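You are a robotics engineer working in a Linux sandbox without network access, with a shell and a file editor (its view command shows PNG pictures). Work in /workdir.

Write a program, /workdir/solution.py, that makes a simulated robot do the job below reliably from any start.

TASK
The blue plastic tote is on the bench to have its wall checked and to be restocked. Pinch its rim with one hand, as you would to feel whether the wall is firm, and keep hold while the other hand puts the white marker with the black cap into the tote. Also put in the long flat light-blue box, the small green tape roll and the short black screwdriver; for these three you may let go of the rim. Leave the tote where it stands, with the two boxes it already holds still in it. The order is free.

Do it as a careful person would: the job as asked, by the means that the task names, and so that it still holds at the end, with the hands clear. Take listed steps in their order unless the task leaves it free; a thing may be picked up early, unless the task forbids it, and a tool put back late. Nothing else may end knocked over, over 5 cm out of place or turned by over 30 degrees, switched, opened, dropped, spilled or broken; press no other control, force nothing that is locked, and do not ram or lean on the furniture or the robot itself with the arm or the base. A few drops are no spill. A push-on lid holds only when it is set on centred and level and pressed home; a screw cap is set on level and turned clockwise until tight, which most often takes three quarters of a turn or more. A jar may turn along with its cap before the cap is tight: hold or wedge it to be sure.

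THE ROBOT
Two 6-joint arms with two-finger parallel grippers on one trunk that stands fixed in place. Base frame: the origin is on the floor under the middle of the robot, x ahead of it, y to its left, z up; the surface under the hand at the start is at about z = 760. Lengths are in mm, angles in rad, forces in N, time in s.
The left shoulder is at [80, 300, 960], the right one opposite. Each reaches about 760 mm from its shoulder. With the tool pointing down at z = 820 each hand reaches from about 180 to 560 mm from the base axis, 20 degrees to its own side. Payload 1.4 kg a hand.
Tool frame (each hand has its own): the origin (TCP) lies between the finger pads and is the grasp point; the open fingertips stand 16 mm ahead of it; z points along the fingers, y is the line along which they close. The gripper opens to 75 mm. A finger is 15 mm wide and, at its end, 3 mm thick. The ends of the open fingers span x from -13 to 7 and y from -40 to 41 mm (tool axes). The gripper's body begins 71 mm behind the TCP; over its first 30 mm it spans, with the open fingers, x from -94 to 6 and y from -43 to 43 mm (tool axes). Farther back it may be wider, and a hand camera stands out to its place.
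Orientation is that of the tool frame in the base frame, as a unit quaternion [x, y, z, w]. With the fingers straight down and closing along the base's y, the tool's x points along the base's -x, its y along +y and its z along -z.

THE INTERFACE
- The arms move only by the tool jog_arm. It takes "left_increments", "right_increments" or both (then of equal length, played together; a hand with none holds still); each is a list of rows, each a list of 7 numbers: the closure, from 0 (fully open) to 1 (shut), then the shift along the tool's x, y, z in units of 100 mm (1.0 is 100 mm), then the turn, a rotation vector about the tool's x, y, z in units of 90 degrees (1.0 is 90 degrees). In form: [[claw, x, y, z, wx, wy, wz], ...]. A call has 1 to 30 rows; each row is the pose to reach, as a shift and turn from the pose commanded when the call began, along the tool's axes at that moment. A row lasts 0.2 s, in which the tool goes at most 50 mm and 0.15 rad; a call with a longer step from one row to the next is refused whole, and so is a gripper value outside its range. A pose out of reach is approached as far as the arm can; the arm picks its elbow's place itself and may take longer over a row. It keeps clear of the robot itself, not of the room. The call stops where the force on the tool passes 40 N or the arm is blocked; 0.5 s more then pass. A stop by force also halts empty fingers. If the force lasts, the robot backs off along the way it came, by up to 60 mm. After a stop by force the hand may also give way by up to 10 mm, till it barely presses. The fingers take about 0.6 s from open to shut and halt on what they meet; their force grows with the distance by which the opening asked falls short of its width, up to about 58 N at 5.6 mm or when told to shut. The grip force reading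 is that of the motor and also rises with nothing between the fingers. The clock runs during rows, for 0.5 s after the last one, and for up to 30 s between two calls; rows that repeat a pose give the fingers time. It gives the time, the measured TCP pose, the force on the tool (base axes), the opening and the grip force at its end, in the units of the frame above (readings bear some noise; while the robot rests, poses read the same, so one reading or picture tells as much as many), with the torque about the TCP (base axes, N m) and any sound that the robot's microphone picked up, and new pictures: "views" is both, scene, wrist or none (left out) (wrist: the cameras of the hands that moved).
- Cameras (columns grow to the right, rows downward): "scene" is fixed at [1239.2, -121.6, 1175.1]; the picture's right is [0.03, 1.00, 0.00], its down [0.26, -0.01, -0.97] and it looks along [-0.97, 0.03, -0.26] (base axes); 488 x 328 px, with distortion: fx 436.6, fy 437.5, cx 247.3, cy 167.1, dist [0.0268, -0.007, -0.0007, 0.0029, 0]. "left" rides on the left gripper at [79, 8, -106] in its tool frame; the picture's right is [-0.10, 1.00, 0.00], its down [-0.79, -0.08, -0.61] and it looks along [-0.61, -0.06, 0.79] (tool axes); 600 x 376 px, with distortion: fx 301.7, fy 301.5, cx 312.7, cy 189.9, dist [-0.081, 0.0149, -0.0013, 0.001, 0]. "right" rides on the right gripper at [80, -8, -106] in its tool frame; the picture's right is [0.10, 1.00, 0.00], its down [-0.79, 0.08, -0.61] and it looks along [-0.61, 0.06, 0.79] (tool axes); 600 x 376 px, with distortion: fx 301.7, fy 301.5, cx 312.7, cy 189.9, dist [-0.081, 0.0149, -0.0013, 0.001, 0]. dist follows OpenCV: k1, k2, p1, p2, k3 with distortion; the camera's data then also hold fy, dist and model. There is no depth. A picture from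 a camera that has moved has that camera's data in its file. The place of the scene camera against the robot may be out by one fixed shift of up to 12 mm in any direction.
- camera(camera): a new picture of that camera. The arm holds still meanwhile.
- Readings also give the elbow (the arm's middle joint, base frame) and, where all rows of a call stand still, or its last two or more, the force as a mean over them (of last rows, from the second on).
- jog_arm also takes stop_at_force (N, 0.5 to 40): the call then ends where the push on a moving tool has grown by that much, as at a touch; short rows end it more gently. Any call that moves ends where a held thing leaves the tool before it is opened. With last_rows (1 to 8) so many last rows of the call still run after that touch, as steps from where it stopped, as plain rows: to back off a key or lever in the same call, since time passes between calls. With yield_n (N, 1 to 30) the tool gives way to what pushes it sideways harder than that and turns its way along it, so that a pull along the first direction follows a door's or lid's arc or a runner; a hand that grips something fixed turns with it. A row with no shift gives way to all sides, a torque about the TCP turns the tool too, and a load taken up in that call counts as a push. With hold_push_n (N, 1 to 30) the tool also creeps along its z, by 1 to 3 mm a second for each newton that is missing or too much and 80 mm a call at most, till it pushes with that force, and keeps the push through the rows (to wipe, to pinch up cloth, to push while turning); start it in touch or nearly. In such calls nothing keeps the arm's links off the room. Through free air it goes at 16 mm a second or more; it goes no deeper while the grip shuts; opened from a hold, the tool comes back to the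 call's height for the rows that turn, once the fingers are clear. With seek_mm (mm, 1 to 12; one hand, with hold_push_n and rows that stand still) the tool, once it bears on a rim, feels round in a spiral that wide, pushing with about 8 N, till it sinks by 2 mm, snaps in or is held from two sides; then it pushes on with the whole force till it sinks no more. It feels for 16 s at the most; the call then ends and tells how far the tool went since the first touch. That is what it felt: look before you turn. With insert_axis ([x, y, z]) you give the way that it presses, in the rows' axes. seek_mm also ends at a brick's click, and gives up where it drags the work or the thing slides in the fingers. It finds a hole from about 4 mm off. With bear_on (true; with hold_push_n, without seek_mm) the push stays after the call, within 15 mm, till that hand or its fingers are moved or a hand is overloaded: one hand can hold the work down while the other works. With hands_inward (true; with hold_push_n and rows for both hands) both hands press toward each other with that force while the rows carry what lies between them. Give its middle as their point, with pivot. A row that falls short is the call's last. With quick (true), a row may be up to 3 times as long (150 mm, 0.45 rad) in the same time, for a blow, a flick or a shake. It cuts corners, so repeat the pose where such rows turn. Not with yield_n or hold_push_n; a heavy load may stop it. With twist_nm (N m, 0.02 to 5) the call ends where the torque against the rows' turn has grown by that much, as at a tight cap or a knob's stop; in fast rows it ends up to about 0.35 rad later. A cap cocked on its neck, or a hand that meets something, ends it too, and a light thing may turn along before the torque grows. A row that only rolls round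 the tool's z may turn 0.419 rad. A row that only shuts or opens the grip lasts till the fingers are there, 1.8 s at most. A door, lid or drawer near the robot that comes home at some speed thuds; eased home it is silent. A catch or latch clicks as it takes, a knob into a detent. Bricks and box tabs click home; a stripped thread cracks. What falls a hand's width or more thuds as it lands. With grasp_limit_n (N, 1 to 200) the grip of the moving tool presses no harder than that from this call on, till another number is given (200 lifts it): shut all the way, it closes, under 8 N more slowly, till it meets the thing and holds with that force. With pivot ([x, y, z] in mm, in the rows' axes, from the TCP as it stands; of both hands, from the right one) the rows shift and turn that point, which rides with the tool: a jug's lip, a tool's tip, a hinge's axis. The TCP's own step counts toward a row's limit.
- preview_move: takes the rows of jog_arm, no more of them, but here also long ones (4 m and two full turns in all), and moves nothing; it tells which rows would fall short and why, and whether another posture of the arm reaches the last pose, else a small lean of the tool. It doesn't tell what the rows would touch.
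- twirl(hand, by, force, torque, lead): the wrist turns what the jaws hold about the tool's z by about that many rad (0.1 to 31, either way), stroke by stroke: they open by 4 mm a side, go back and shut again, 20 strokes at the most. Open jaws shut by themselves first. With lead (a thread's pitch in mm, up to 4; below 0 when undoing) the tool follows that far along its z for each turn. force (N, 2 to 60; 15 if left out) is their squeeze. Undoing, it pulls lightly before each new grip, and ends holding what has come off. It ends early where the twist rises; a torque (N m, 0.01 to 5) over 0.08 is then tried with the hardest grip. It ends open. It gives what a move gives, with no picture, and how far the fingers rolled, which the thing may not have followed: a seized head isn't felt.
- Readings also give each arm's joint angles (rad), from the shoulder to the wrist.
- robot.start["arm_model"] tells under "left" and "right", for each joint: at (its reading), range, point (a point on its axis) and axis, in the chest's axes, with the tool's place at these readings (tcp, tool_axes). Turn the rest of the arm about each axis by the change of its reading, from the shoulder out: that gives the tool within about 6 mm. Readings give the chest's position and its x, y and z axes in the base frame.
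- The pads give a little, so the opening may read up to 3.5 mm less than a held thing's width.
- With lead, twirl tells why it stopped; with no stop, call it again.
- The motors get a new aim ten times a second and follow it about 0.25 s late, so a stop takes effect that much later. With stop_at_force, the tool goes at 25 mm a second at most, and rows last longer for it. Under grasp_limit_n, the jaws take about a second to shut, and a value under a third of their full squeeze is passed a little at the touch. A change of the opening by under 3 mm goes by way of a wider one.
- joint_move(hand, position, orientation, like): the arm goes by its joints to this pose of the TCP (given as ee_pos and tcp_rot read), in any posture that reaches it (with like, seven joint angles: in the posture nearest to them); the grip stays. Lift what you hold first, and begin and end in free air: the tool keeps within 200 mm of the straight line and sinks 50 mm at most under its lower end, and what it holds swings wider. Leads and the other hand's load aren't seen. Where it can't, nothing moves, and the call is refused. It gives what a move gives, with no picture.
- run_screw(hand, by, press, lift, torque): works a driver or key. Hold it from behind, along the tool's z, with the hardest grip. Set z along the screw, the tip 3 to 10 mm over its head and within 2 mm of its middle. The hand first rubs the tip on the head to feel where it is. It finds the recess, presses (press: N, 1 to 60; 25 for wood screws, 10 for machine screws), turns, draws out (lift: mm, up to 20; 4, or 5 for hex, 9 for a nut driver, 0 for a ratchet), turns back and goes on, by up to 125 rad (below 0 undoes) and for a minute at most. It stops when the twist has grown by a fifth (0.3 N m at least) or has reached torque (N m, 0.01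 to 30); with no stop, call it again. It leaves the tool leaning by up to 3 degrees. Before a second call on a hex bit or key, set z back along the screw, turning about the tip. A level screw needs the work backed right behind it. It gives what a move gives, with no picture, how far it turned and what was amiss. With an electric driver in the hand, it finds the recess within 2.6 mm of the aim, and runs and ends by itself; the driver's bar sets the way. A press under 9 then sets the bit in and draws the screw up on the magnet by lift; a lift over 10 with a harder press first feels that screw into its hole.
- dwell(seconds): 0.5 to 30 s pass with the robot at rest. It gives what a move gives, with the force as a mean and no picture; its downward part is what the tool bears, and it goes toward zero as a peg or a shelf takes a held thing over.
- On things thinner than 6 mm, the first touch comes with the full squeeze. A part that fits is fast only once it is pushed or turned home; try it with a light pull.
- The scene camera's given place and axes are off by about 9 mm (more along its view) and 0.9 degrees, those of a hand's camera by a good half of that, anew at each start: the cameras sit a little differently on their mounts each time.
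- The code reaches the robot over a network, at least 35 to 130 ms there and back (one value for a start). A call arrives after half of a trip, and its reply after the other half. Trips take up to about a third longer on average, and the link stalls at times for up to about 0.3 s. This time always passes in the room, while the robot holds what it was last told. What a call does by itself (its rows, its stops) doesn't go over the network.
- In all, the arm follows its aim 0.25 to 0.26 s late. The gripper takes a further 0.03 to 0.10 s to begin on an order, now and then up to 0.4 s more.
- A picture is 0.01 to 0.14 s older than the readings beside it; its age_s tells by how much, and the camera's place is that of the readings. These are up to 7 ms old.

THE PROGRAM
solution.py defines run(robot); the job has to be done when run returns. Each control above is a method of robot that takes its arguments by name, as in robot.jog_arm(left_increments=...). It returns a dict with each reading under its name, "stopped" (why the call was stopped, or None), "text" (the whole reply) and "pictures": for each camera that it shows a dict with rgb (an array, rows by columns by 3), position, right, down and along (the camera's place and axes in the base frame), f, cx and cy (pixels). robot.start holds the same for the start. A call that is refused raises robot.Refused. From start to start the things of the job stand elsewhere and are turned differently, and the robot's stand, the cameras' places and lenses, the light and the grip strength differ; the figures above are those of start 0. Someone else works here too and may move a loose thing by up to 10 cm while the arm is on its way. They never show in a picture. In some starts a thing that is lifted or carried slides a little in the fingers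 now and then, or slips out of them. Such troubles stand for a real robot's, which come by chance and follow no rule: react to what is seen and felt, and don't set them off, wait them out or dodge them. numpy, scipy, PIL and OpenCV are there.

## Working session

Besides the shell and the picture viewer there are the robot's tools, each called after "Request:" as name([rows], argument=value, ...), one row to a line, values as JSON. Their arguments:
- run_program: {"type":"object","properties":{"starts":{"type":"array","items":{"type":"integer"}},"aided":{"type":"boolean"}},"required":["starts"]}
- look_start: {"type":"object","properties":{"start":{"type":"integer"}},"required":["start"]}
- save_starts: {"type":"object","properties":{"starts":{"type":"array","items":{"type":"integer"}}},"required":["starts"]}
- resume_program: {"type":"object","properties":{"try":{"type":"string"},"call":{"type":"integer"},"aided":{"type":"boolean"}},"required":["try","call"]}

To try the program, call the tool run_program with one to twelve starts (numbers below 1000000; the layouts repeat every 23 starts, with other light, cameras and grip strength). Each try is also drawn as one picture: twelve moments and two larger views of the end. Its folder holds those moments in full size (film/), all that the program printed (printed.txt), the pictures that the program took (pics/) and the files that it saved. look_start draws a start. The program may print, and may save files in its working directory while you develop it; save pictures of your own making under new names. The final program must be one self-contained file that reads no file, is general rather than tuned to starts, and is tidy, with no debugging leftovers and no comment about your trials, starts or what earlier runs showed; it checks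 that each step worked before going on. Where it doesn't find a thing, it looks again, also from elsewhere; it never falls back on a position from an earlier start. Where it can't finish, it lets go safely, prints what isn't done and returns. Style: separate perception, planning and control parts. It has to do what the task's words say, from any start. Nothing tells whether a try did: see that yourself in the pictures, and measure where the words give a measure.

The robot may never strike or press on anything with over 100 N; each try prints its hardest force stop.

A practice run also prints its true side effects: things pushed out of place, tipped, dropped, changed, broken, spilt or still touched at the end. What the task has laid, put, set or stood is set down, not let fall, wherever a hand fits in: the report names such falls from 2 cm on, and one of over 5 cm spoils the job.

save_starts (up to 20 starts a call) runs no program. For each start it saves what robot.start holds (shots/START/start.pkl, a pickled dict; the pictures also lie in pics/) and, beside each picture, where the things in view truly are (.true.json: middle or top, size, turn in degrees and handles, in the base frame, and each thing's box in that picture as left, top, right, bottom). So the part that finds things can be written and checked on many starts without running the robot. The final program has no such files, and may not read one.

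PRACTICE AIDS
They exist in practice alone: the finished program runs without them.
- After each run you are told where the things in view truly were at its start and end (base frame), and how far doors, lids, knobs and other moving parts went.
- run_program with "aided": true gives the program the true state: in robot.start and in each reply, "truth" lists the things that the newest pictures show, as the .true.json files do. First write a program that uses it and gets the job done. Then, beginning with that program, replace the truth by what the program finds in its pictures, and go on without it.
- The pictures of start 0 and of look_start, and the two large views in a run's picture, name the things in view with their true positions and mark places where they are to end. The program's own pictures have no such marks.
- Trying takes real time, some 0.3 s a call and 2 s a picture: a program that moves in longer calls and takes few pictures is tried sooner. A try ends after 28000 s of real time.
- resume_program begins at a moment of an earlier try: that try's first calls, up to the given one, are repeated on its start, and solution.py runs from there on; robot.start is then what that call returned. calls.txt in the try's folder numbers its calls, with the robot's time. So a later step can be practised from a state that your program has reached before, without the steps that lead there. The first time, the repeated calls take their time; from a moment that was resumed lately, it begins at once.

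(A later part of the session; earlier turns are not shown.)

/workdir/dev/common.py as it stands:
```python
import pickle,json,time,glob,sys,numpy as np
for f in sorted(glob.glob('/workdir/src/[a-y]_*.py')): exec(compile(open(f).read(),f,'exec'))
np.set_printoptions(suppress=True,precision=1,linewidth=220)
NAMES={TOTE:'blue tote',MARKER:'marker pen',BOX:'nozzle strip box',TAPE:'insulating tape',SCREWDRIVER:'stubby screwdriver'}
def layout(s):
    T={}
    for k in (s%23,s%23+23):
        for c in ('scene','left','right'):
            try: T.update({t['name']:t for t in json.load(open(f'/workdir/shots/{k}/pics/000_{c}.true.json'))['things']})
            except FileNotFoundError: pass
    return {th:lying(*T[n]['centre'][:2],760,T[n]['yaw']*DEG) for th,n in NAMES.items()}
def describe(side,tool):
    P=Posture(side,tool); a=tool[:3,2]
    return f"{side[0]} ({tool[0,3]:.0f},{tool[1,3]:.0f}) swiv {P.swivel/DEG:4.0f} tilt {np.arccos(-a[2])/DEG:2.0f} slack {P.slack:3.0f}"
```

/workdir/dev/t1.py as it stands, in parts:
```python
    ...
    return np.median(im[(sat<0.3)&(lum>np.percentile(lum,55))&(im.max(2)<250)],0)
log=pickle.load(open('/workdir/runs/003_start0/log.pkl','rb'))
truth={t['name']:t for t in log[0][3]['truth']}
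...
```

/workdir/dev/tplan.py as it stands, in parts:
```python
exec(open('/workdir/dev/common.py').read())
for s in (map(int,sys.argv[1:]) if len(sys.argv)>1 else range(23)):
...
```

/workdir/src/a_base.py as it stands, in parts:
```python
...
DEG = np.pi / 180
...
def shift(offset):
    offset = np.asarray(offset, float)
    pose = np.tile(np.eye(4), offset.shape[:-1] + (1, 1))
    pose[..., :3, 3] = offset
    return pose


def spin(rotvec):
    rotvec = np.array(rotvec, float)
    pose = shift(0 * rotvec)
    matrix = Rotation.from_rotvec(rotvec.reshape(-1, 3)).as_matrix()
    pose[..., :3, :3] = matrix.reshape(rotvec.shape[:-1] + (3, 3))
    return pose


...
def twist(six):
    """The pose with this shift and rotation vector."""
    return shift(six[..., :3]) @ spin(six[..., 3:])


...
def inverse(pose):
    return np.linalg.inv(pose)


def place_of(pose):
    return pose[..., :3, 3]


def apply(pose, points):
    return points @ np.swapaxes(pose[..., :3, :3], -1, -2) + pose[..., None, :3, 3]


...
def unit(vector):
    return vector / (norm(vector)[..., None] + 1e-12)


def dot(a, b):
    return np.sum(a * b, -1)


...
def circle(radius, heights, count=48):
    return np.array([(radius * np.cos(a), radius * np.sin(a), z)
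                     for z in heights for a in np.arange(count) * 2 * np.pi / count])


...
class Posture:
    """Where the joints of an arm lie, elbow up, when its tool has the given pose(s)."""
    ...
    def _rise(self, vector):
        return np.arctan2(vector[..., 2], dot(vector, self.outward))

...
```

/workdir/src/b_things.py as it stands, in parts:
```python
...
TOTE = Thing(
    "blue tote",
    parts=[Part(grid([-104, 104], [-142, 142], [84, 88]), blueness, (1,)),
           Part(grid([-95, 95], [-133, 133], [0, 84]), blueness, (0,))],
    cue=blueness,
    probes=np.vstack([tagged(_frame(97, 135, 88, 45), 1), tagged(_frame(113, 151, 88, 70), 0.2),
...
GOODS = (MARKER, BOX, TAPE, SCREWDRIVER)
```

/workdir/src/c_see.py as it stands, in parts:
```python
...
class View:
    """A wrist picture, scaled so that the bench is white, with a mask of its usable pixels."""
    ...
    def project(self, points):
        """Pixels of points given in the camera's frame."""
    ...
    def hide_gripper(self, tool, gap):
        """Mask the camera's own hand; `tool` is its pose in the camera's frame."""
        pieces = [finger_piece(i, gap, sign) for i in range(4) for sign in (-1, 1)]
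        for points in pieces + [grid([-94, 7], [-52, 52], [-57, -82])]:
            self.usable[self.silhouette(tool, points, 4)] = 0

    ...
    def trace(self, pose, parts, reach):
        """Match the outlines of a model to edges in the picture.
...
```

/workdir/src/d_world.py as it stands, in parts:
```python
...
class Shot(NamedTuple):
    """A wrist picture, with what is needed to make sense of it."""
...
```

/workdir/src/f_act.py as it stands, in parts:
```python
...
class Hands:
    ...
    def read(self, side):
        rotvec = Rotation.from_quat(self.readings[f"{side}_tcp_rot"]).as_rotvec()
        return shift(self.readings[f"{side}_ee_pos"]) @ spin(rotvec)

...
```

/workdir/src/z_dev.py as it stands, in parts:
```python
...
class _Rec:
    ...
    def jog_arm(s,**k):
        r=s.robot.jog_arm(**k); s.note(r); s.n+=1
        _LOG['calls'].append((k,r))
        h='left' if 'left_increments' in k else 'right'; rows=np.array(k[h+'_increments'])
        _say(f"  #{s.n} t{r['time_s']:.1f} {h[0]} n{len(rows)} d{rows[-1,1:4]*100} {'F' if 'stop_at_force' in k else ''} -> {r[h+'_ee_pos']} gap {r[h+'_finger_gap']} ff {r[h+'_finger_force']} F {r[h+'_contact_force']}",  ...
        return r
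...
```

```bash
cd /workdir; sed -i "s/if ':' not in l\[:34\] or 'ound' in l\]/if (':' not in l[:34] or 'ound' in l) and 'joints allow' not in l]/" src/z_dev.py; cat > dev/fric.py <<'EOF'
exec(open('/workdir/dev/common.py').read())
def angles(side,T):
    P=Posture(side,T); hang=unit(P.wrist-P.knuckle)
    up=P._rise(P.elbow-P.shoulder); fo=P._rise(P.knuckle-P.elbow); ha=P._rise(hang)
    return np.array([np.arctan2(P.outward[1],P.outward[0]),-up,up-fo,fo-ha,np.arcsin(dot(P.along,P.across)),-P.swivel])
def rd(r,h): return shift(r[h+'_ee_pos'])@spin(Rotation.from_quat(r[h+'_tcp_rot']).as_rotvec())
log=pickle.load(open(sys.argv[1]+'/log.pkl','rb'))
for side in sys.argv[2:]:
    cmd=None
    for i,(k,r) in enumerate(log['calls']):
        if side+'_increments' not in k: continue
        rows=np.array(k[side+'_increments'])[:,1:]*np.repeat([100,90*DEG],3)
        if cmd is None: cmd=rd(r,side); prev=angles(side,cmd)
        last=angles(side,cmd@twist(rows[-2]) if len(rows)>1 else cmd)
        cmd=cmd@twist(rows[-1]); qc=angles(side,cmd); q=angles(side,rd(r,side))
        print(f'{i+1:3d}',side[0],len(rows),'dcmd',(qc-last)/DEG,'dq',(q-prev)/DEG,'lag',np.array2string((qc-q)/DEG,precision=2),'pos',place_of(cmd)-place_of(rd(r,side)),[l for l in r['text'].split('\n') if 'reach' in l] or '')
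        prev=q
EOF
python dev/fric.py runs/005_start2 left | cut -c1-420
```

```text
  1 l 2 dcmd [0. 0. 0. 0. 0. 0.] dq [0. 0. 0. 0. 0. 0.] lag [0. 0. 0. 0. 0. 0.] pos [0. 0. 0.] 
  2 l 2 dcmd [ 0.  -0.7 -2.8  3.5  0.   0. ] dq [-0.  -1.4 -4.2  6.4  0.   0.1] lag [ 0.04 -0.19 -1.16  0.55 -0.   -0.07] pos [3.6 0.2 5.6] 
  3 l 7 dcmd [ 1.4 -4.  -0.2  2.2  1.  -2. ] dq [  9.1 -34.6  11.1   7.7   3.3 -14.9] lag [ 0.09 -0.21  0.07  0.15  0.28 -0.55] pos [-1.1  0.6  0.5] 
  4 l 1 dcmd [0. 0. 0. 0. 0. 0.] dq [ 0.1 -0.1  0.1 -0.  -0.   0.1] lag [-0.02 -0.11 -0.04  0.16  0.31 -0.66] pos [-0.6  0.2  0.6] 
  5 l 5 dcmd [-1.7  1.3 -0.7 -2.4 -1.1  3.1] dq [-11.2   4.8  -1.8 -11.4  -2.2  11.7] lag [-0.26  0.98 -1.21 -0.14 -0.22  0.44] pos [ 5.8 -1.9  1.7] 
  6 l 1 dcmd [0. 0. 0. 0. 0. 0.] dq [ 0.  0. -0.  0.  0.  0.] lag [-0.26  0.98 -1.18 -0.16 -0.22  0.44] pos [ 5.8 -1.9  1.6] 
  7 l 6 dcmd [-3.7 -0.7  0.4  0.7 -0.8  2.2] dq [-19.1  -6.9   5.3   3.2  -6.5  16.2] lag [-0.52 -0.02 -0.31  0.56 -0.14  0.  ] pos [-2.3 -2.1  1.2] 
  8 l 1 dcmd [0. 0. 0. 0. 0. 0.] dq [-0. -0.  0.  0.  0. -0.] lag [-0.51  0.   -0.32  0.56 -0.14  0.01] pos [-2.2 -2.1  1.2] 
  9 l 7 dcmd [5.  1.  0.1 0.3 0.2 0. ] dq [29.8 -1.1  6.2  4.3  2.9 -3.2] lag [ 0.55  0.53 -0.36  0.83  0.17 -0.35] pos [-2.2  2.  -0.4] 
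 19 l 8 dcmd [-1.4  6.  -6.4  1.7 -2.1 -5.2] dq [-23.2  45.9 -34.9   5.9  -3.8 -54.8] lag [-0.15  0.26 -0.36  0.63 -0.43 -0.15] pos [-1.7 -1.9  0.6] 
 20 l 1 dcmd [0. 0. 0. 0. 0. 0.] dq [-0.   0.  -0.   0.   0.   0.1] lag [-0.14  0.24 -0.32  0.61 -0.43 -0.25] pos [-1.7 -1.9  0.6] 
 21 l 1 dcmd [-0.1 -0.3  3.8 -4.  -0.8  0.7] dq [-0.4  0.1  3.3 -3.2 -0.8  0.1] lag [ 0.08 -0.2   0.18 -0.2  -0.39  0.3 ] pos [ 0.  -0.4  0.7] 
 22 l 2 dcmd [ 0.1  0.8  2.9 -4.1  0.   0.2] dq [ 0.   0.4  5.8 -8.   0.1  0.2] lag [ 0.22  0.74  0.44 -0.46 -0.41  0.57] pos [-1.4  0.9 -6.1] 
 23 l 1 dcmd [0. 0. 0. 0. 0. 0.] dq [-0.  -0.   0.3 -0.1  0.   0.1] lag [ 0.25  0.75  0.18 -0.36 -0.45  0.49] pos [-0.4  0.7 -5.1] 
 24 l 1 dcmd [ 0.4  1.5  1.2 -1.8 -0.1  0.3] dq [ 0.3  1.6  1.3 -2.3 -0.3  0.7] lag [ 0.32  0.65  0.03  0.06 -0.22  0.04] pos [-0.8  1.7 -3.8] 
 25 l 1 dcmd [ 0.   1.4  2.4 -3.6  0.2 -0.5] dq [ 0.1  1.9  1.5 -3.1 -0.  -0.1] lag [ 0.21  0.24  0.91 -0.49  0.   -0.39] pos [-2.9  1.9 -4.8] 
 26 l 1 dcmd [0. 0. 0. 0. 0. 0.] dq [ 0.   0.1 -0.1  0.1 -0.1  0. ] lag [ 0.17  0.15  0.98 -0.58  0.06 -0.4 ] pos [-2.8  1.8 -4.6] 
 27 l 1 dcmd [ 0.1 -0.7  1.  -0.5  0.2 -0.4] dq [ 0.  -0.2  0.9 -0.4  0.2 -0.7] lag [ 0.23 -0.38  1.04 -0.62  0.11 -0.16] pos [-1.9  2.2 -1.7] 
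 28 l 1 dcmd [ 0.  -0.5  0.1 -0.   0.   0.2] dq [ 0.   0.   0.4 -0.4  0.   0.1] lag [ 0.24 -0.93  0.73 -0.26  0.14 -0.07] pos [-0.5  2.   2.9] 
 29 l 1 dcmd [-0.  -0.5 -0.3  0.4  0.   0.1] dq [ 0.1 -0.3  0.1  0.   0.   0.1] lag [ 0.12 -1.13  0.33  0.07  0.16 -0.09] pos [0.5 1.1 5.7] 
 30 l 1 dcmd [-0.1 -0.2 -0.4  0.3  0.  -0. ] dq [-0.2 -0.2 -0.1  0.5 -0.1 -0. ] lag [ 0.17 -1.17  0.08 -0.1   0.29 -0.1 ] pos [2.8 1.2 6.4] 
 31 l 4 dcmd [0. 0. 0. 0. 0. 0.] dq [ 0.  -0.3 -0.  -0.2  0.3 -0. ] lag [ 0.14 -0.88  0.11  0.09  0.01 -0.09] pos [1.1 0.6 5. ] 
 68 l 2 dcmd [0. 0. 0. 0. 0. 0.] dq [ 0.2 -0.1 -0.1  0.2 -0.4  0.2] lag [-0.02 -0.81  0.18 -0.11  0.41 -0.27] pos [1.3 0.6 3.8] 
 69 l 3 dcmd [-0.  -0.9 -3.6  4.5 -0.  -0. ] dq [ 0.1 -4.2 -8.  12.6  0.   0. ] lag [-0.23 -0.39 -1.16  0.38  0.37 -0.37] pos [ 3.9 -1.6  6.4] 
 70 l 9 dcmd [ 4.5 -4.3  1.5  0.3 -2.   8. ] dq [ 19.8 -43.7  27.4  -4.3   5.7  53.2] lag [ 0.78 -0.39  0.55 -0.26 -0.48  0.7 ] pos [-1.4  2.3 -1. ] 
 72 l 6 dcmd [ 0.   4.3 -2.6 -0.8 -0.5  5.1] dq [  1.3  24.2  -8.6 -10.3  -4.9  31.4] lag [ 0.18  0.55 -0.88  0.38 -0.44  0.39] pos [2.6 0.3 0.8] 
 73 l 1 dcmd [0. 0. 0. 0. 0. 0.] dq [0. 0. 0. 0. 0. 0.] lag [ 0.18  0.55 -0.88  0.38 -0.44  0.39] pos [2.6 0.3 0.8] 
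 74 l 1 dcmd [-1.8 -0.8  5.4 -5.3  0.7 -1.3] dq [-1.4  0.   4.3 -4.8  0.2 -0.8] lag [-0.23 -0.26  0.18 -0.08  0.12 -0.16] pos [-0.3 -1.1  0.7] 
 75 l 4 dcmd [-0.1  3.   2.8 -5.8  0.1 -0.1] dq [ -0.6   7.8  14.5 -23.3   0.4  -0.5] lag [ 0.07  0.56  0.36 -0.16  0.19 -0.12] pos [-3.3  0.6 -4.4] 
 76 l 1 dcmd [0. 0. 0. 0. 0. 0.] dq [ 0.   0.  -0.   0.1 -0.1  0.1] lag [ 0.06  0.55  0.38 -0.23  0.3  -0.24] pos [-3.2  0.8 -4.4] 
 77 l 1 dcmd [ 0.4  2.4  0.9 -2.7  0.1 -0.1] dq [ 0.3  2.4  0.9 -2.2  0.  -0.1] lag [ 0.17  0.61  0.43 -0.64  0.36 -0.24] pos [-2.3  1.7 -4.8] 
 78 l 1 dcmd [ 0.1  3.8  1.7 -5.7  0.   0.1] dq [ 0.1  3.7  1.4 -5.3  0.  -0.1] lag [ 0.19  0.72  0.71 -1.02  0.35 -0.07] pos [-3.4  1.8 -6.1] 
 79 l 1 dcmd [0. 0. 0. 0. 0. 0.] dq [ 0. -0.  0. -0. -0.  0.] lag [ 0.19  0.73  0.67 -0.99  0.35 -0.07] pos [-3.3  1.8 -6. ] 
 80 l 1 dcmd [ 0.   0.5 -0.4 -0.1  0.   0. ] dq [ 0.   0.   0.  -0.1 -0.   0. ] lag [ 0.18  1.23  0.29 -1.02  0.39 -0.08] pos [-2.1  2.  -7.5] 
 81 l 1 dcmd [-0.   0.5 -0.4 -0.   0.   0. ] dq [-0.1  0.2 -0.2  0.2  0.2 -0.2] lag [ 0.31  1.57  0.07 -1.2   0.19  0.16] pos [-0.7  2.4 -8.6] 
 82 l 1 dcmd [ 0.1  0.3 -0.2 -0.2 -0.2  0.2] dq [ 0.2  0.1 -0.1  0.1 -0.2  0. ] lag [ 0.25  1.79 -0.02 -1.48  0.22  0.36] pos [ 0.5  2.4 -9.5] 
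 83 l 4 dcmd [0. 0. 0. 0. 0. 0.] dq [ 0.1  0.3 -0.4  0.   0.1  0. ] lag [ 0.2   1.53  0.4  -1.49  0.17  0.31] pos [-1.6  1.7 -9.5] 
 84 l 4 dcmd [-0.  -2.4 -3.6  6.   0.  -0. ] dq [  0.2 -10.3  -9.8  21.8   0.    0.3] lag [-0.03 -1.18 -0.24  0.21  0.17 -0.08] pos [2.2 0.5 7.6] 
 85 l 11 dcmd [ -2.4   6.  -10.8   4.7  -0.   -0.1] dq [-39.5  29.8 -52.2  18.3   2.7 -13.5] lag [-0.2   1.67 -2.81  1.73  0.17 -0.38] pos [ 1.4 -2.6 -0.9] 
 86 l 1 dcmd [0. 0. 0. 0. 0. 0.] dq [ 0.   0.2 -0.4  0.3 -0.   0. ] lag [-0.2   1.52 -2.45  1.4   0.18 -0.38] pos [ 1.4 -2.6 -1.3] 
 87 l 1 dcmd [ 0.1  1.7  1.5 -2.1 -1.1  0.2] dq [ 0.1  2.2  0.2 -1.4 -0.6 -0. ] lag [-0.13  0.99 -1.14  0.77 -0.27 -0.12] pos [-0.9 -1.8 -3. ] 
 88 l 1 dcmd [ 0.1 -0.4  1.2 -0.5 -0.5  0.2] dq [ 0.  -0.1  1.4 -0.7 -0.6  0.3] lag [-0.09  0.66 -1.35  0.95 -0.08 -0.19] pos [ 0.2 -1.5  0.7] 
 89 l 1 dcmd [ 0.  -0.3 -0.3  0.2  0.2 -0.1] dq [-0.1  0.1 -0.8  0.8  0.1 -0.1] lag [ 0.02  0.31 -0.87  0.37 -0.02 -0.13] pos [ 1.5 -1.   1.4] 
 90 l 2 dcmd [ 0.   0.5  2.8 -3.4  0.   0. ] dq [ 0.1  0.3  5.  -6.4 -0.1 -0. ] lag [ 0.01  0.66  0.07 -0.34  0.1  -0.03] pos [-0.   0.4 -5.6] 
 91 l 1 dcmd [-0.   0.4  0.8 -0.6  0.1  0.1] dq [-0.2  0.2  0.1 -0.3  0.1  0.1] lag [ 0.22  0.85  0.72 -0.68  0.08 -0.01] pos [ -0.9   3.1 -10. ] 
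 92 l 1 dcmd [ 0.2  0.2  0.6 -0.3 -0.   0. ] dq [ 0.2 -0.5  0.9 -0.8 -0.1 -0. ] lag [ 0.19  1.5   0.47 -0.23  0.18  0.05] pos [ -2.6   4.3 -14.2] 
 93 l 1 dcmd [-0.   0.6 -0.2  0.5  0.1  0.1] dq [-0.   0.1 -0.1  0.1  0.1  0. ] lag [0.17 2.02 0.35 0.09 0.17 0.1 ] pos [ -4.4   5.2 -18. ] 
 94 l 1 dcmd [-0.   0.5 -0.1  0.3 -0.   0. ] dq [ 0.1 -0.   0.2 -0.1 -0.1  0. ] lag [0.1  2.59 0.09 0.53 0.29 0.11] pos [ -6.    6.  -21.4] 
 95 l 2 dcmd [0. 0. 0. 0. 0. 0.] dq [-0.  -0.  -0.3  0.   0.1  0. ] lag [0.13 2.64 0.4  0.52 0.15 0.08] pos [ -7.4   6.8 -23.2] ["left hand out of reach, approached as far as the arm can: row 1 (row 1: the arm can't take that pose from this posture; short by 0.0 mm and 0.052 rad)"]
 96 l 3 dcmd [-0.  -0.2 -2.   2.1  0.  -0. ] dq [ 0.1 -2.4  3.8 -0.8 -0.  -0. ] lag [-0.01  4.19 -8.77  7.55  0.2   0.08] pos [ 2.7 -1.1  4.8] 
 97 l 3 dcmd [ -0.    5.1 -16.3  11.2   0.   -0. ] dq [ -0.   -1.1 -19.7  20.2   0.    0.1] lag [ -0.02  11.88 -21.17  12.95   0.18  -0.06] pos [ 6.5 -3.9 -4.3] 
 98 l 1 dcmd [0. 0. 0. 0. 0. 0.] dq [ 0.   0.3 -0.4  0.3 -0.   0. ] lag [ -0.03  11.61 -20.79  12.61   0.2   -0.08] pos [ 6.6 -4.1 -3.8] 
 99 l 15 dcmd [ 2.6  0.5 -0.  -1.4  0.5 -1.5] dq [ 49.7   8.4 -13.6  -5.9  -0.  -13. ] lag [ -1.12  10.06 -19.83  13.1    3.15  -0.61] pos [ 4.6 -0.6  1.8] 
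100 l 1 dcmd [0. 0. 0. 0. 0. 0.] dq [ 0.1  0.7 -0.3  0.7 -0.1 -0. ] lag [ -1.19   9.34 -19.5   12.37   3.21  -0.59] pos [ 6.9 -0.4  7.3] 
101 l 1 dcmd [ 0.2  2.1 -0.  -2.2  0.3 -0.6] dq [ 0.1  5.2 -7.   0.8  0.3 -1. ] lag [ -1.07   6.28 -12.47   9.38   3.28  -0.23] pos [ 2.3 -0.3  1.8] 
102 l 4 dcmd [ 0.2  0.9  4.5 -5.1 -0.   0.2] dq [ -0.    4.9  18.7 -20.2   0.4   0.2] lag [-0.41  2.37 -8.72  7.17  2.74  0.35] pos [ 1.3  4.8 17.4] 
103 l 1 dcmd [0. 0. 0. 0. 0. 0.] dq [ 0.1 -0.1  0.6 -0.1  0.1 -0. ] lag [-0.49  2.46 -9.28  7.29  2.66  0.36] pos [ 3.4  4.4 19.3] 
104 l 1 dcmd [-0.1 -1.3  1.  -2.3 -0.3 -0.3] dq [ 0.  -1.2  0.7 -1.9 -0.  -0.1] lag [-0.61  2.37 -9.    6.93  2.38  0.16] pos [ 4.5  2.4 19. ] 
105 l 1 dcmd [-0.1 -0.2  0.5 -0.4 -0.3 -0.3] dq [ 0.   0.  -0.7  0.1 -0.2 -0.4] lag [-0.7   2.17 -7.82  6.38  2.27  0.28] pos [ 2.4  0.6 15.1] 
106 l 1 dcmd [-0.1 -0.4  1.5 -0.7 -0.1  0.1] dq [-0.1 -0.6  2.1 -1.3 -0.1  0. ] lag [-0.69  2.39 -8.37  7.    2.22  0.37] pos [ 2.4  0.6 15.4] 
107 l 1 dcmd [ 0.1  1.1  3.3 -4.  -0.1  0.2] dq [ 0.1  0.4  1.9 -3.2 -0.4  0.1] lag [-0.74  3.09 -6.99  6.19  2.58  0.42] pos [-1.4  0.1  1.8] 
108 l 1 dcmd [0. 0. 0. 0. 0. 0.] dq [-0.1  0.  -0.2  0.1  0.  -0. ] lag [-0.69  3.05 -6.83  6.09  2.56  0.46] pos [-1.7  0.5  1.5] 
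109 l 1 dcmd [-0.1  1.   1.  -0.7  0.2  0.5] dq [-0.   0.8  1.2 -1.1  0.   0.6] lag [-0.7   3.24 -7.06  6.47  2.76  0.37] pos [-2.5  0.8  0.6] 
110 l 4 dcmd [0. 0. 0. 0. 0. 0.] dq [-0.1  0.1 -0.2  0.3  0.5 -0.1] lag [-0.62  3.11 -6.87  6.17  2.3   0.46] pos [-1.7  0.5  1.1] 
111 l 4 dcmd [-0.1 -2.8  0.   2.8  0.  -0.1] dq [ -0.1  -1.  -23.   22.8  -0.   -0.1] lag [ -0.94   6.89 -13.56  10.27   2.5    0.1 ] pos [-0.6 -2.2 -1.1] 
112 l 17 dcmd [-4.1  1.5 -2.4  2.5  0.4 -6. ] dq [-60.3 -41.7  69.9 -11.6  21.2 -85.3] lag [ 0.06  3.41 -6.6   6.46  0.18 -0.49] pos [ 3.5 -2.2  6.4] 
113 l 1 dcmd [0. 0. 0. 0. 0. 0.] dq [ 0.   0.  -0.1  0.2 -0.  -0. ] lag [ 0.04  3.36 -6.51  6.27  0.22 -0.49] pos [ 3.8 -2.5  6.4] 
114 l 1 dcmd [-0.3  1.3  1.2 -3.3  2.4 -0.5] dq [-0.3  1.5 -0.1 -2.2  2.6 -1.1] lag [ 0.06  3.18 -5.15  5.13  0.02  0.11] pos [ 1.8 -1.   1. ] 
115 l 1 dcmd [-0.  -0.1  1.2 -1.1 -0.2  0.5] dq [ 0.  -0.1  1.  -1.3 -0.1  0.3] lag [ 0.04  3.2  -4.95  5.28 -0.15  0.35] pos [ 0.2 -0.3 -0.1] 
116 l 2 dcmd [-0.   1.1  2.3 -3.2 -0.1  0.1] dq [-0.   2.5  4.1 -6.4  0.   0.2] lag [ 0.03  2.78 -4.21  5.08 -0.34  0.42] pos [-1.9  0.9 -1.4] 
117 l 2 dcmd [0. 0. 0. 0. 0. 0.] dq [ 0.1 -0.   0.2 -0.3 -0.1  0.2] lag [-0.03  2.81 -4.38  5.37 -0.24  0.19] pos [-2.1  0.8 -0.9] 
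118 l 3 dcmd [ 0.  -0.5 -1.6  2.1 -0.   0. ] dq [-0.1 -0.9 -3.   5.7 -0.   0. ] lag [ 0.04  1.91 -5.83  5.93 -0.22  0.19] pos [ 3.2 -3.5 11.9] 
119 l 3 dcmd [ 0.  -0.1 -5.4  5.6 -0.   0. ] dq [ -0.1  -3.5 -12.2  16.   -0.1  -0. ] lag [ 0.14  3.39 -7.84  6.12 -0.16  0.24] pos [ 6.1 -5.2 12.9] 
120 l 1 dcmd [0. 0. 0. 0. 0. 0.] dq [-0.1 -0.  -0.  -0.   0.1 -0.1] lag [ 0.23  3.41 -7.84  6.12 -0.27  0.32] pos [ 6.2 -4.9 12.7] 
121 l 10 dcmd [ 6.5 -0.2 -1.5  2.1 -2.4  9.5] dq [ 51.7 -33.9  22.5   1.6 -22.7  83.8] lag [-2.82  4.18 -7.78  5.75  2.45 -2.07] pos [ 8.1 -5.7 18.2] 
132 l 4 dcmd [-0.2  1.1 -2.7  1.6  1.9 -6.3] dq [ -0.3   2.8  -8.8   4.3   6.2 -24.3] lag [-3.23  5.23 -8.9   6.56  3.29 -2.55] pos [ 9.1 -6.3 17.2] 
133 l 1 dcmd [0. 0. 0. 0. 0. 0.] dq [0. 0. 0. 0. 0. 0.] lag [-3.23  5.23 -8.9   6.56  3.29 -2.55] pos [ 9.1 -6.3 17.2] 
134 l 6 dcmd [-1.1  1.3 -0.6 -2.1 -1.1  2.8] dq [-11.3   6.8  -3.4 -11.6  -2.4  12.6] lag [-1.87  5.36 -8.69  5.6   1.98 -0.32] pos [12.2 -6.4 12. ] 
135 l 1 dcmd [0. 0. 0. 0. 0. 0.] dq [-0.  -0.1  0.1 -0.1  0.  -0.1] lag [-1.87  5.46 -8.81  5.75  1.94 -0.21] pos [12.1 -6.4 11.9] 
136 l 6 dcmd [-3.6 -0.9  0.8  0.4 -1.   2.2] dq [-19.7  -9.5   8.5   1.4  -6.   15.4] lag [-1.13  5.52 -8.07  5.89  0.73 -0.24] pos [ 6.7 -7.1 11.5] 
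137 l 1 dcmd [0. 0. 0. 0. 0. 0.] dq [0. 0. 0. 0. 0. 0.] lag [-1.13  5.52 -8.07  5.89  0.73 -0.24] pos [ 6.7 -7.1 11.5] 
138 l 7 dcmd [ 4.7  1.  -0.1  0.5  0.5 -0.3] dq [30.5  0.6  3.9  5.8  3.1 -3. ] lag [-2.81  4.33 -7.26  5.72  3.05 -2.65] pos [ 6.6 -4.6 15.4] 
```

```bash
cd /workdir; cat > dev/show.py <<'EOF'
exec(open('/workdir/dev/common.py').read())
BYNAME={t.name:t for t in (TOTE,)+GOODS}
def picture(view,k): return cv2.resize((np.clip(view.image[:,:,::-1]/1.5,0,1)**0.8*255).astype(np.uint8),None,fx=k,fy=k,interpolation=cv2.INTER_CUBIC)
def overlay(im,view,parts,pose,k):
    S,uv,n,w,_=view.trace(pose,parts,3)
    for a,b,ww in zip(view.project(apply(pose,S)),uv,w):
        cv2.circle(im,tuple(np.round((a+0.5)*k-0.5).astype(int).tolist()),1,(0,0,255),-1)
        if ww>0.2: cv2.circle(im,tuple(np.round((b+0.5)*k-0.5).astype(int).tolist()),1,(0,255,0),-1)
def mkview(o):
    shot=Shot(*o['shot']); v=View(shot.picture,o['bench']); v.hide_gripper(inverse(o['mount']),shot.gap); return shot,v
def montage(ims,cols,path='/workdir/dev/z.png'):
    while len(ims)%cols: ims.append(np.zeros_like(ims[0]))
    cv2.imwrite(path,np.vstack([np.hstack(ims[i:i+cols]) for i in range(0,len(ims),cols)]))
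def load(run): return pickle.load(open(glob.glob(f'/workdir/runs/{int(run):03d}_*')[0]+'/log.pkl','rb'))
if __name__=='__main__' and sys.argv[0].endswith('show.py'):
    ims=[]; n=len(sys.argv)-1; k=1.5 if n<=6 else 1 if n<=12 else 0.75; cache={}
    for a in sys.argv[1:]:
        run,i=a.split(':'); log=cache.get(run) or cache.setdefault(run,load(run))
        if i[0]=='h':
            o=log['inhand'][int(i[1:])]; shot,v=mkview(o); im=picture(v,k)
            overlay(im,v,BYNAME[o['thing']].parts,inverse(o['mount'])@(o['guess'] if o['result'] is None else o['result']),k)
        else:
            o=log['obs'][int(i)]; shot,v=mkview(o); im=picture(v,k); cam=o['tool']@o['mount']
            for nme,P in o['poses'].items():
                if nme in o['seen'] or nme in o['wanted']: overlay(im,v,BYNAME[nme].parts,inverse(cam)@P,k)
        m=cv2.resize(v.usable,None,fx=k,fy=k,interpolation=cv2.INTER_NEAREST).astype(np.uint8)
        cv2.drawContours(im,cv2.findContours(m,cv2.RETR_LIST,cv2.CHAIN_APPROX_SIMPLE)[0],-1,(0,160,160),1)
        cv2.putText(im,a,(5,20),0,0.6,(0,255,255),2); ims.append(im)
    montage(ims,2 if n<=6 else 3 if n<=12 else 4)
EOF
python dev/show.py 5:10 5:14 5:15 5:h0 5:17 5:h1; grep -n -A60 "pick_up screw" runs/005_start2/trace.txt | grep -v "  #" | cut -c1-170 | head -50
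```

```text
228:== pick_up screwdriver right cost 1.0 spot [-48. -44.] -90 tilt 5 slack 51 goal [403.2  -6.1 844.5]
231-      SEE screwdri 760 at [ 468.2 -455.9] 161 err [ 5.2 11.1] -1.4 | s0.84 v0.66 st0.7;
232-    obs28 right hand err [-4.1 10.9 -0.8] [-1.  -1.2 -0.9] change [0.3 2.6 0.6] [-0.3  0.1 -0.4]
236-      SEE screwdri 760 at [ 467.9 -455.6] 160 err [ 4.9 11.4] -1.7 | s0.71 v0.73 st0.6;
237-    obs29 right hand err [-4.7  9.8 -0.7] [-1.  -1.1 -1.1] change [-0.7 -0.7  0.4] [-0.1  0.1 -0.3]
241-      no  screwdri 760  | s0.40 v0.88 st0.3; s0.31 v0.90 st1.0;
242-    obs30 right hand err [-4.6  9.5 -1. ] [-1.  -1.1 -1. ] change [0. 0. 0.] [ 0. -0.  0.]
244-!! the screwdriver isn't where it was
248-      SEE blue tot 760 at [431.5  37.4] 34 err [-5.5 11.4] 2.6 | s0.92 v0.23 st1.8;
249-      no  screwdri 760  | s0.00 v0.00 st0.0;
250-      SEE light-bl 826 at [465.8  60.8] -57 err [-6.2 12.8] 1.7 | s0.89 v0.55 st1.3;
251-    obs31 left hand err [13.7 10.8 -8.9] [-1.9  3.4 -3.4] change [ 0.9 -2.  -7. ] [-0.4 -0.  -0.1]
254-      SEE blue tot 760 at [431.9  37. ] 34 err [-5.1 11. ] 2.5 | s0.87 v0.37 st1.5;
255-      no  screwdri 760  | s0.00 v0.00 st0.0;
256-      SEE marker 826 at [434.9  26.9] -57 err [-5.1 12.9] 0.8 | s0.55 v1.00 st0.6;
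257-      SEE light-bl 826 at [466.   60.4] -57 err [-6.  12.4] 1.9 | s0.96 v1.00 st1.0;
258-    obs32 left hand err [ 15.1  13.2 -10.7] [-0.9  4.4 -3.6] change [-0.3  1.7 -3.9] [ 0.4  0.9 -0.2]
261-      SEE blue tot 760 at [431.9  37. ] 34 err [-5.1 11. ] 2.6 | s0.84 v0.90 st0.6;
262-      SEE screwdri 760 at [ 473.  -448.7] 164 err [10.  18.3] 2.0 | s0.85 v0.87 st0.7; s0.79 v0.86 st1.3;
263-      SEE marker 826 at [434.4  27.2] -57 err [-5.6 13.2] 0.9 | s0.70 v1.00 st0.5;
264-      SEE light-bl 826 at [465.9  60.6] -57 err [-6.1 12.6] 2.0 | s0.96 v1.00 st0.8;
265-      SEE tape rol 826 at [354.1  66.1] 34 err [-5.9  8.1] 77.8 | s0.96 v1.00 st0.2;
266-    obs33 left hand err [19.7  5.9 -8.7] [ 0.3  3.9 -3.8] change [ 2.6 -0.5 -0.7] [0.4 0.  0. ]
268:== pick_up screwdriver right cost 1.3 spot [-48. -44.] -90 tilt 5 slack 51 goal [403.2  -6.5 844.5]
271-      SEE screwdri 760 at [ 467. -459.] 159 err [4. 8.] -3.4 | s0.45 v0.71 st0.8; s0.82 v0.71 st1.2; s0.82 v0.71 st0.9;
272-    obs34 right hand err [-4.5  8.4 -0.4] [-0.7 -1.2 -0.6] change [-0.   0.   0.8] [-0.  0. -0.]
276-      SEE screwdri 760 at [ 465.8 -458.6] 159 err [2.8 8.4] -3.1 | s0.77 v0.74 st0.7;
277-    obs35 right hand err [-4.1  9.1  0.2] [-0.9 -1.  -0.5] change [-0.2  0.1  1.2] [-0.   0.2  0. ]
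282-      SEE screwdri 760 at [ 466.3 -458.9] 159 err [3.3 8.1] -2.6 | s0.52 v0.83 st0.6;
283-    obs36 right hand err [-3.8  8.9 -0.9] [-0.8 -1.  -0.5] change [ 0.5 -0.1 -0.8] [0. 0. 0.]
288-== set_down screwdriver right cost 1.3 spot [-48. -44.] -90 tilt 5 slack 51 goal [403.2  -6.5 844.5]
291-    in hand screwdriver [ 0.4 -1.   3. ] [ 0.3 -5.3 -1.9]
292-      SEE blue tot 760 at [431.9  37. ] 34 err [-5.1 11. ] 2.6 | s1.00 v0.33 st0.5;
293-      SEE marker 826 at [434.   26.9] -57 err [-6.  12.9] 0.9 | s0.85 v0.59 st1.1;
294-      SEE light-bl 826 at [466.4  60.2] -57 err [-5.6 12.2] 1.8 | s0.91 v0.58 st1.5;
295-    obs37 right hand err [-10.1   0.3  -1.3] [ 0.3 -0.9 -0.8] change [-1.   2.2 -0.8] [-0.7  0.  -0.2]
306-      SEE blue tot 760 at [431.9  37.1] 34 err [-5.1 11.1] 2.6 | s1.00 v0.43 st0.3;
307-      SEE marker 826 at [434.1  27.1] -57 err [-5.9 13.1] 1.0 | s0.69 v0.74 st0.8;
308-      SEE tape rol 826 at [353.9  65.9] 33 err [-6.1  7.9] 77.3 | s0.97 v1.00 st0.4;
309-      SEE screwdri 826 at [416.6 -26. ] -55 err [-0.4  9. ] 5.6 | s0.52 v0.72 st0.3;
310-    obs38 right hand err [-10.5   0.5  -0.1] [ 0.2 -0.7 -0.7] change [-0.9  1.   0.9] [-0.3  0.2  0.1]
311-== let_go_of_rim 
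312-== withdraw 
313-== let_go_of_rim 
```

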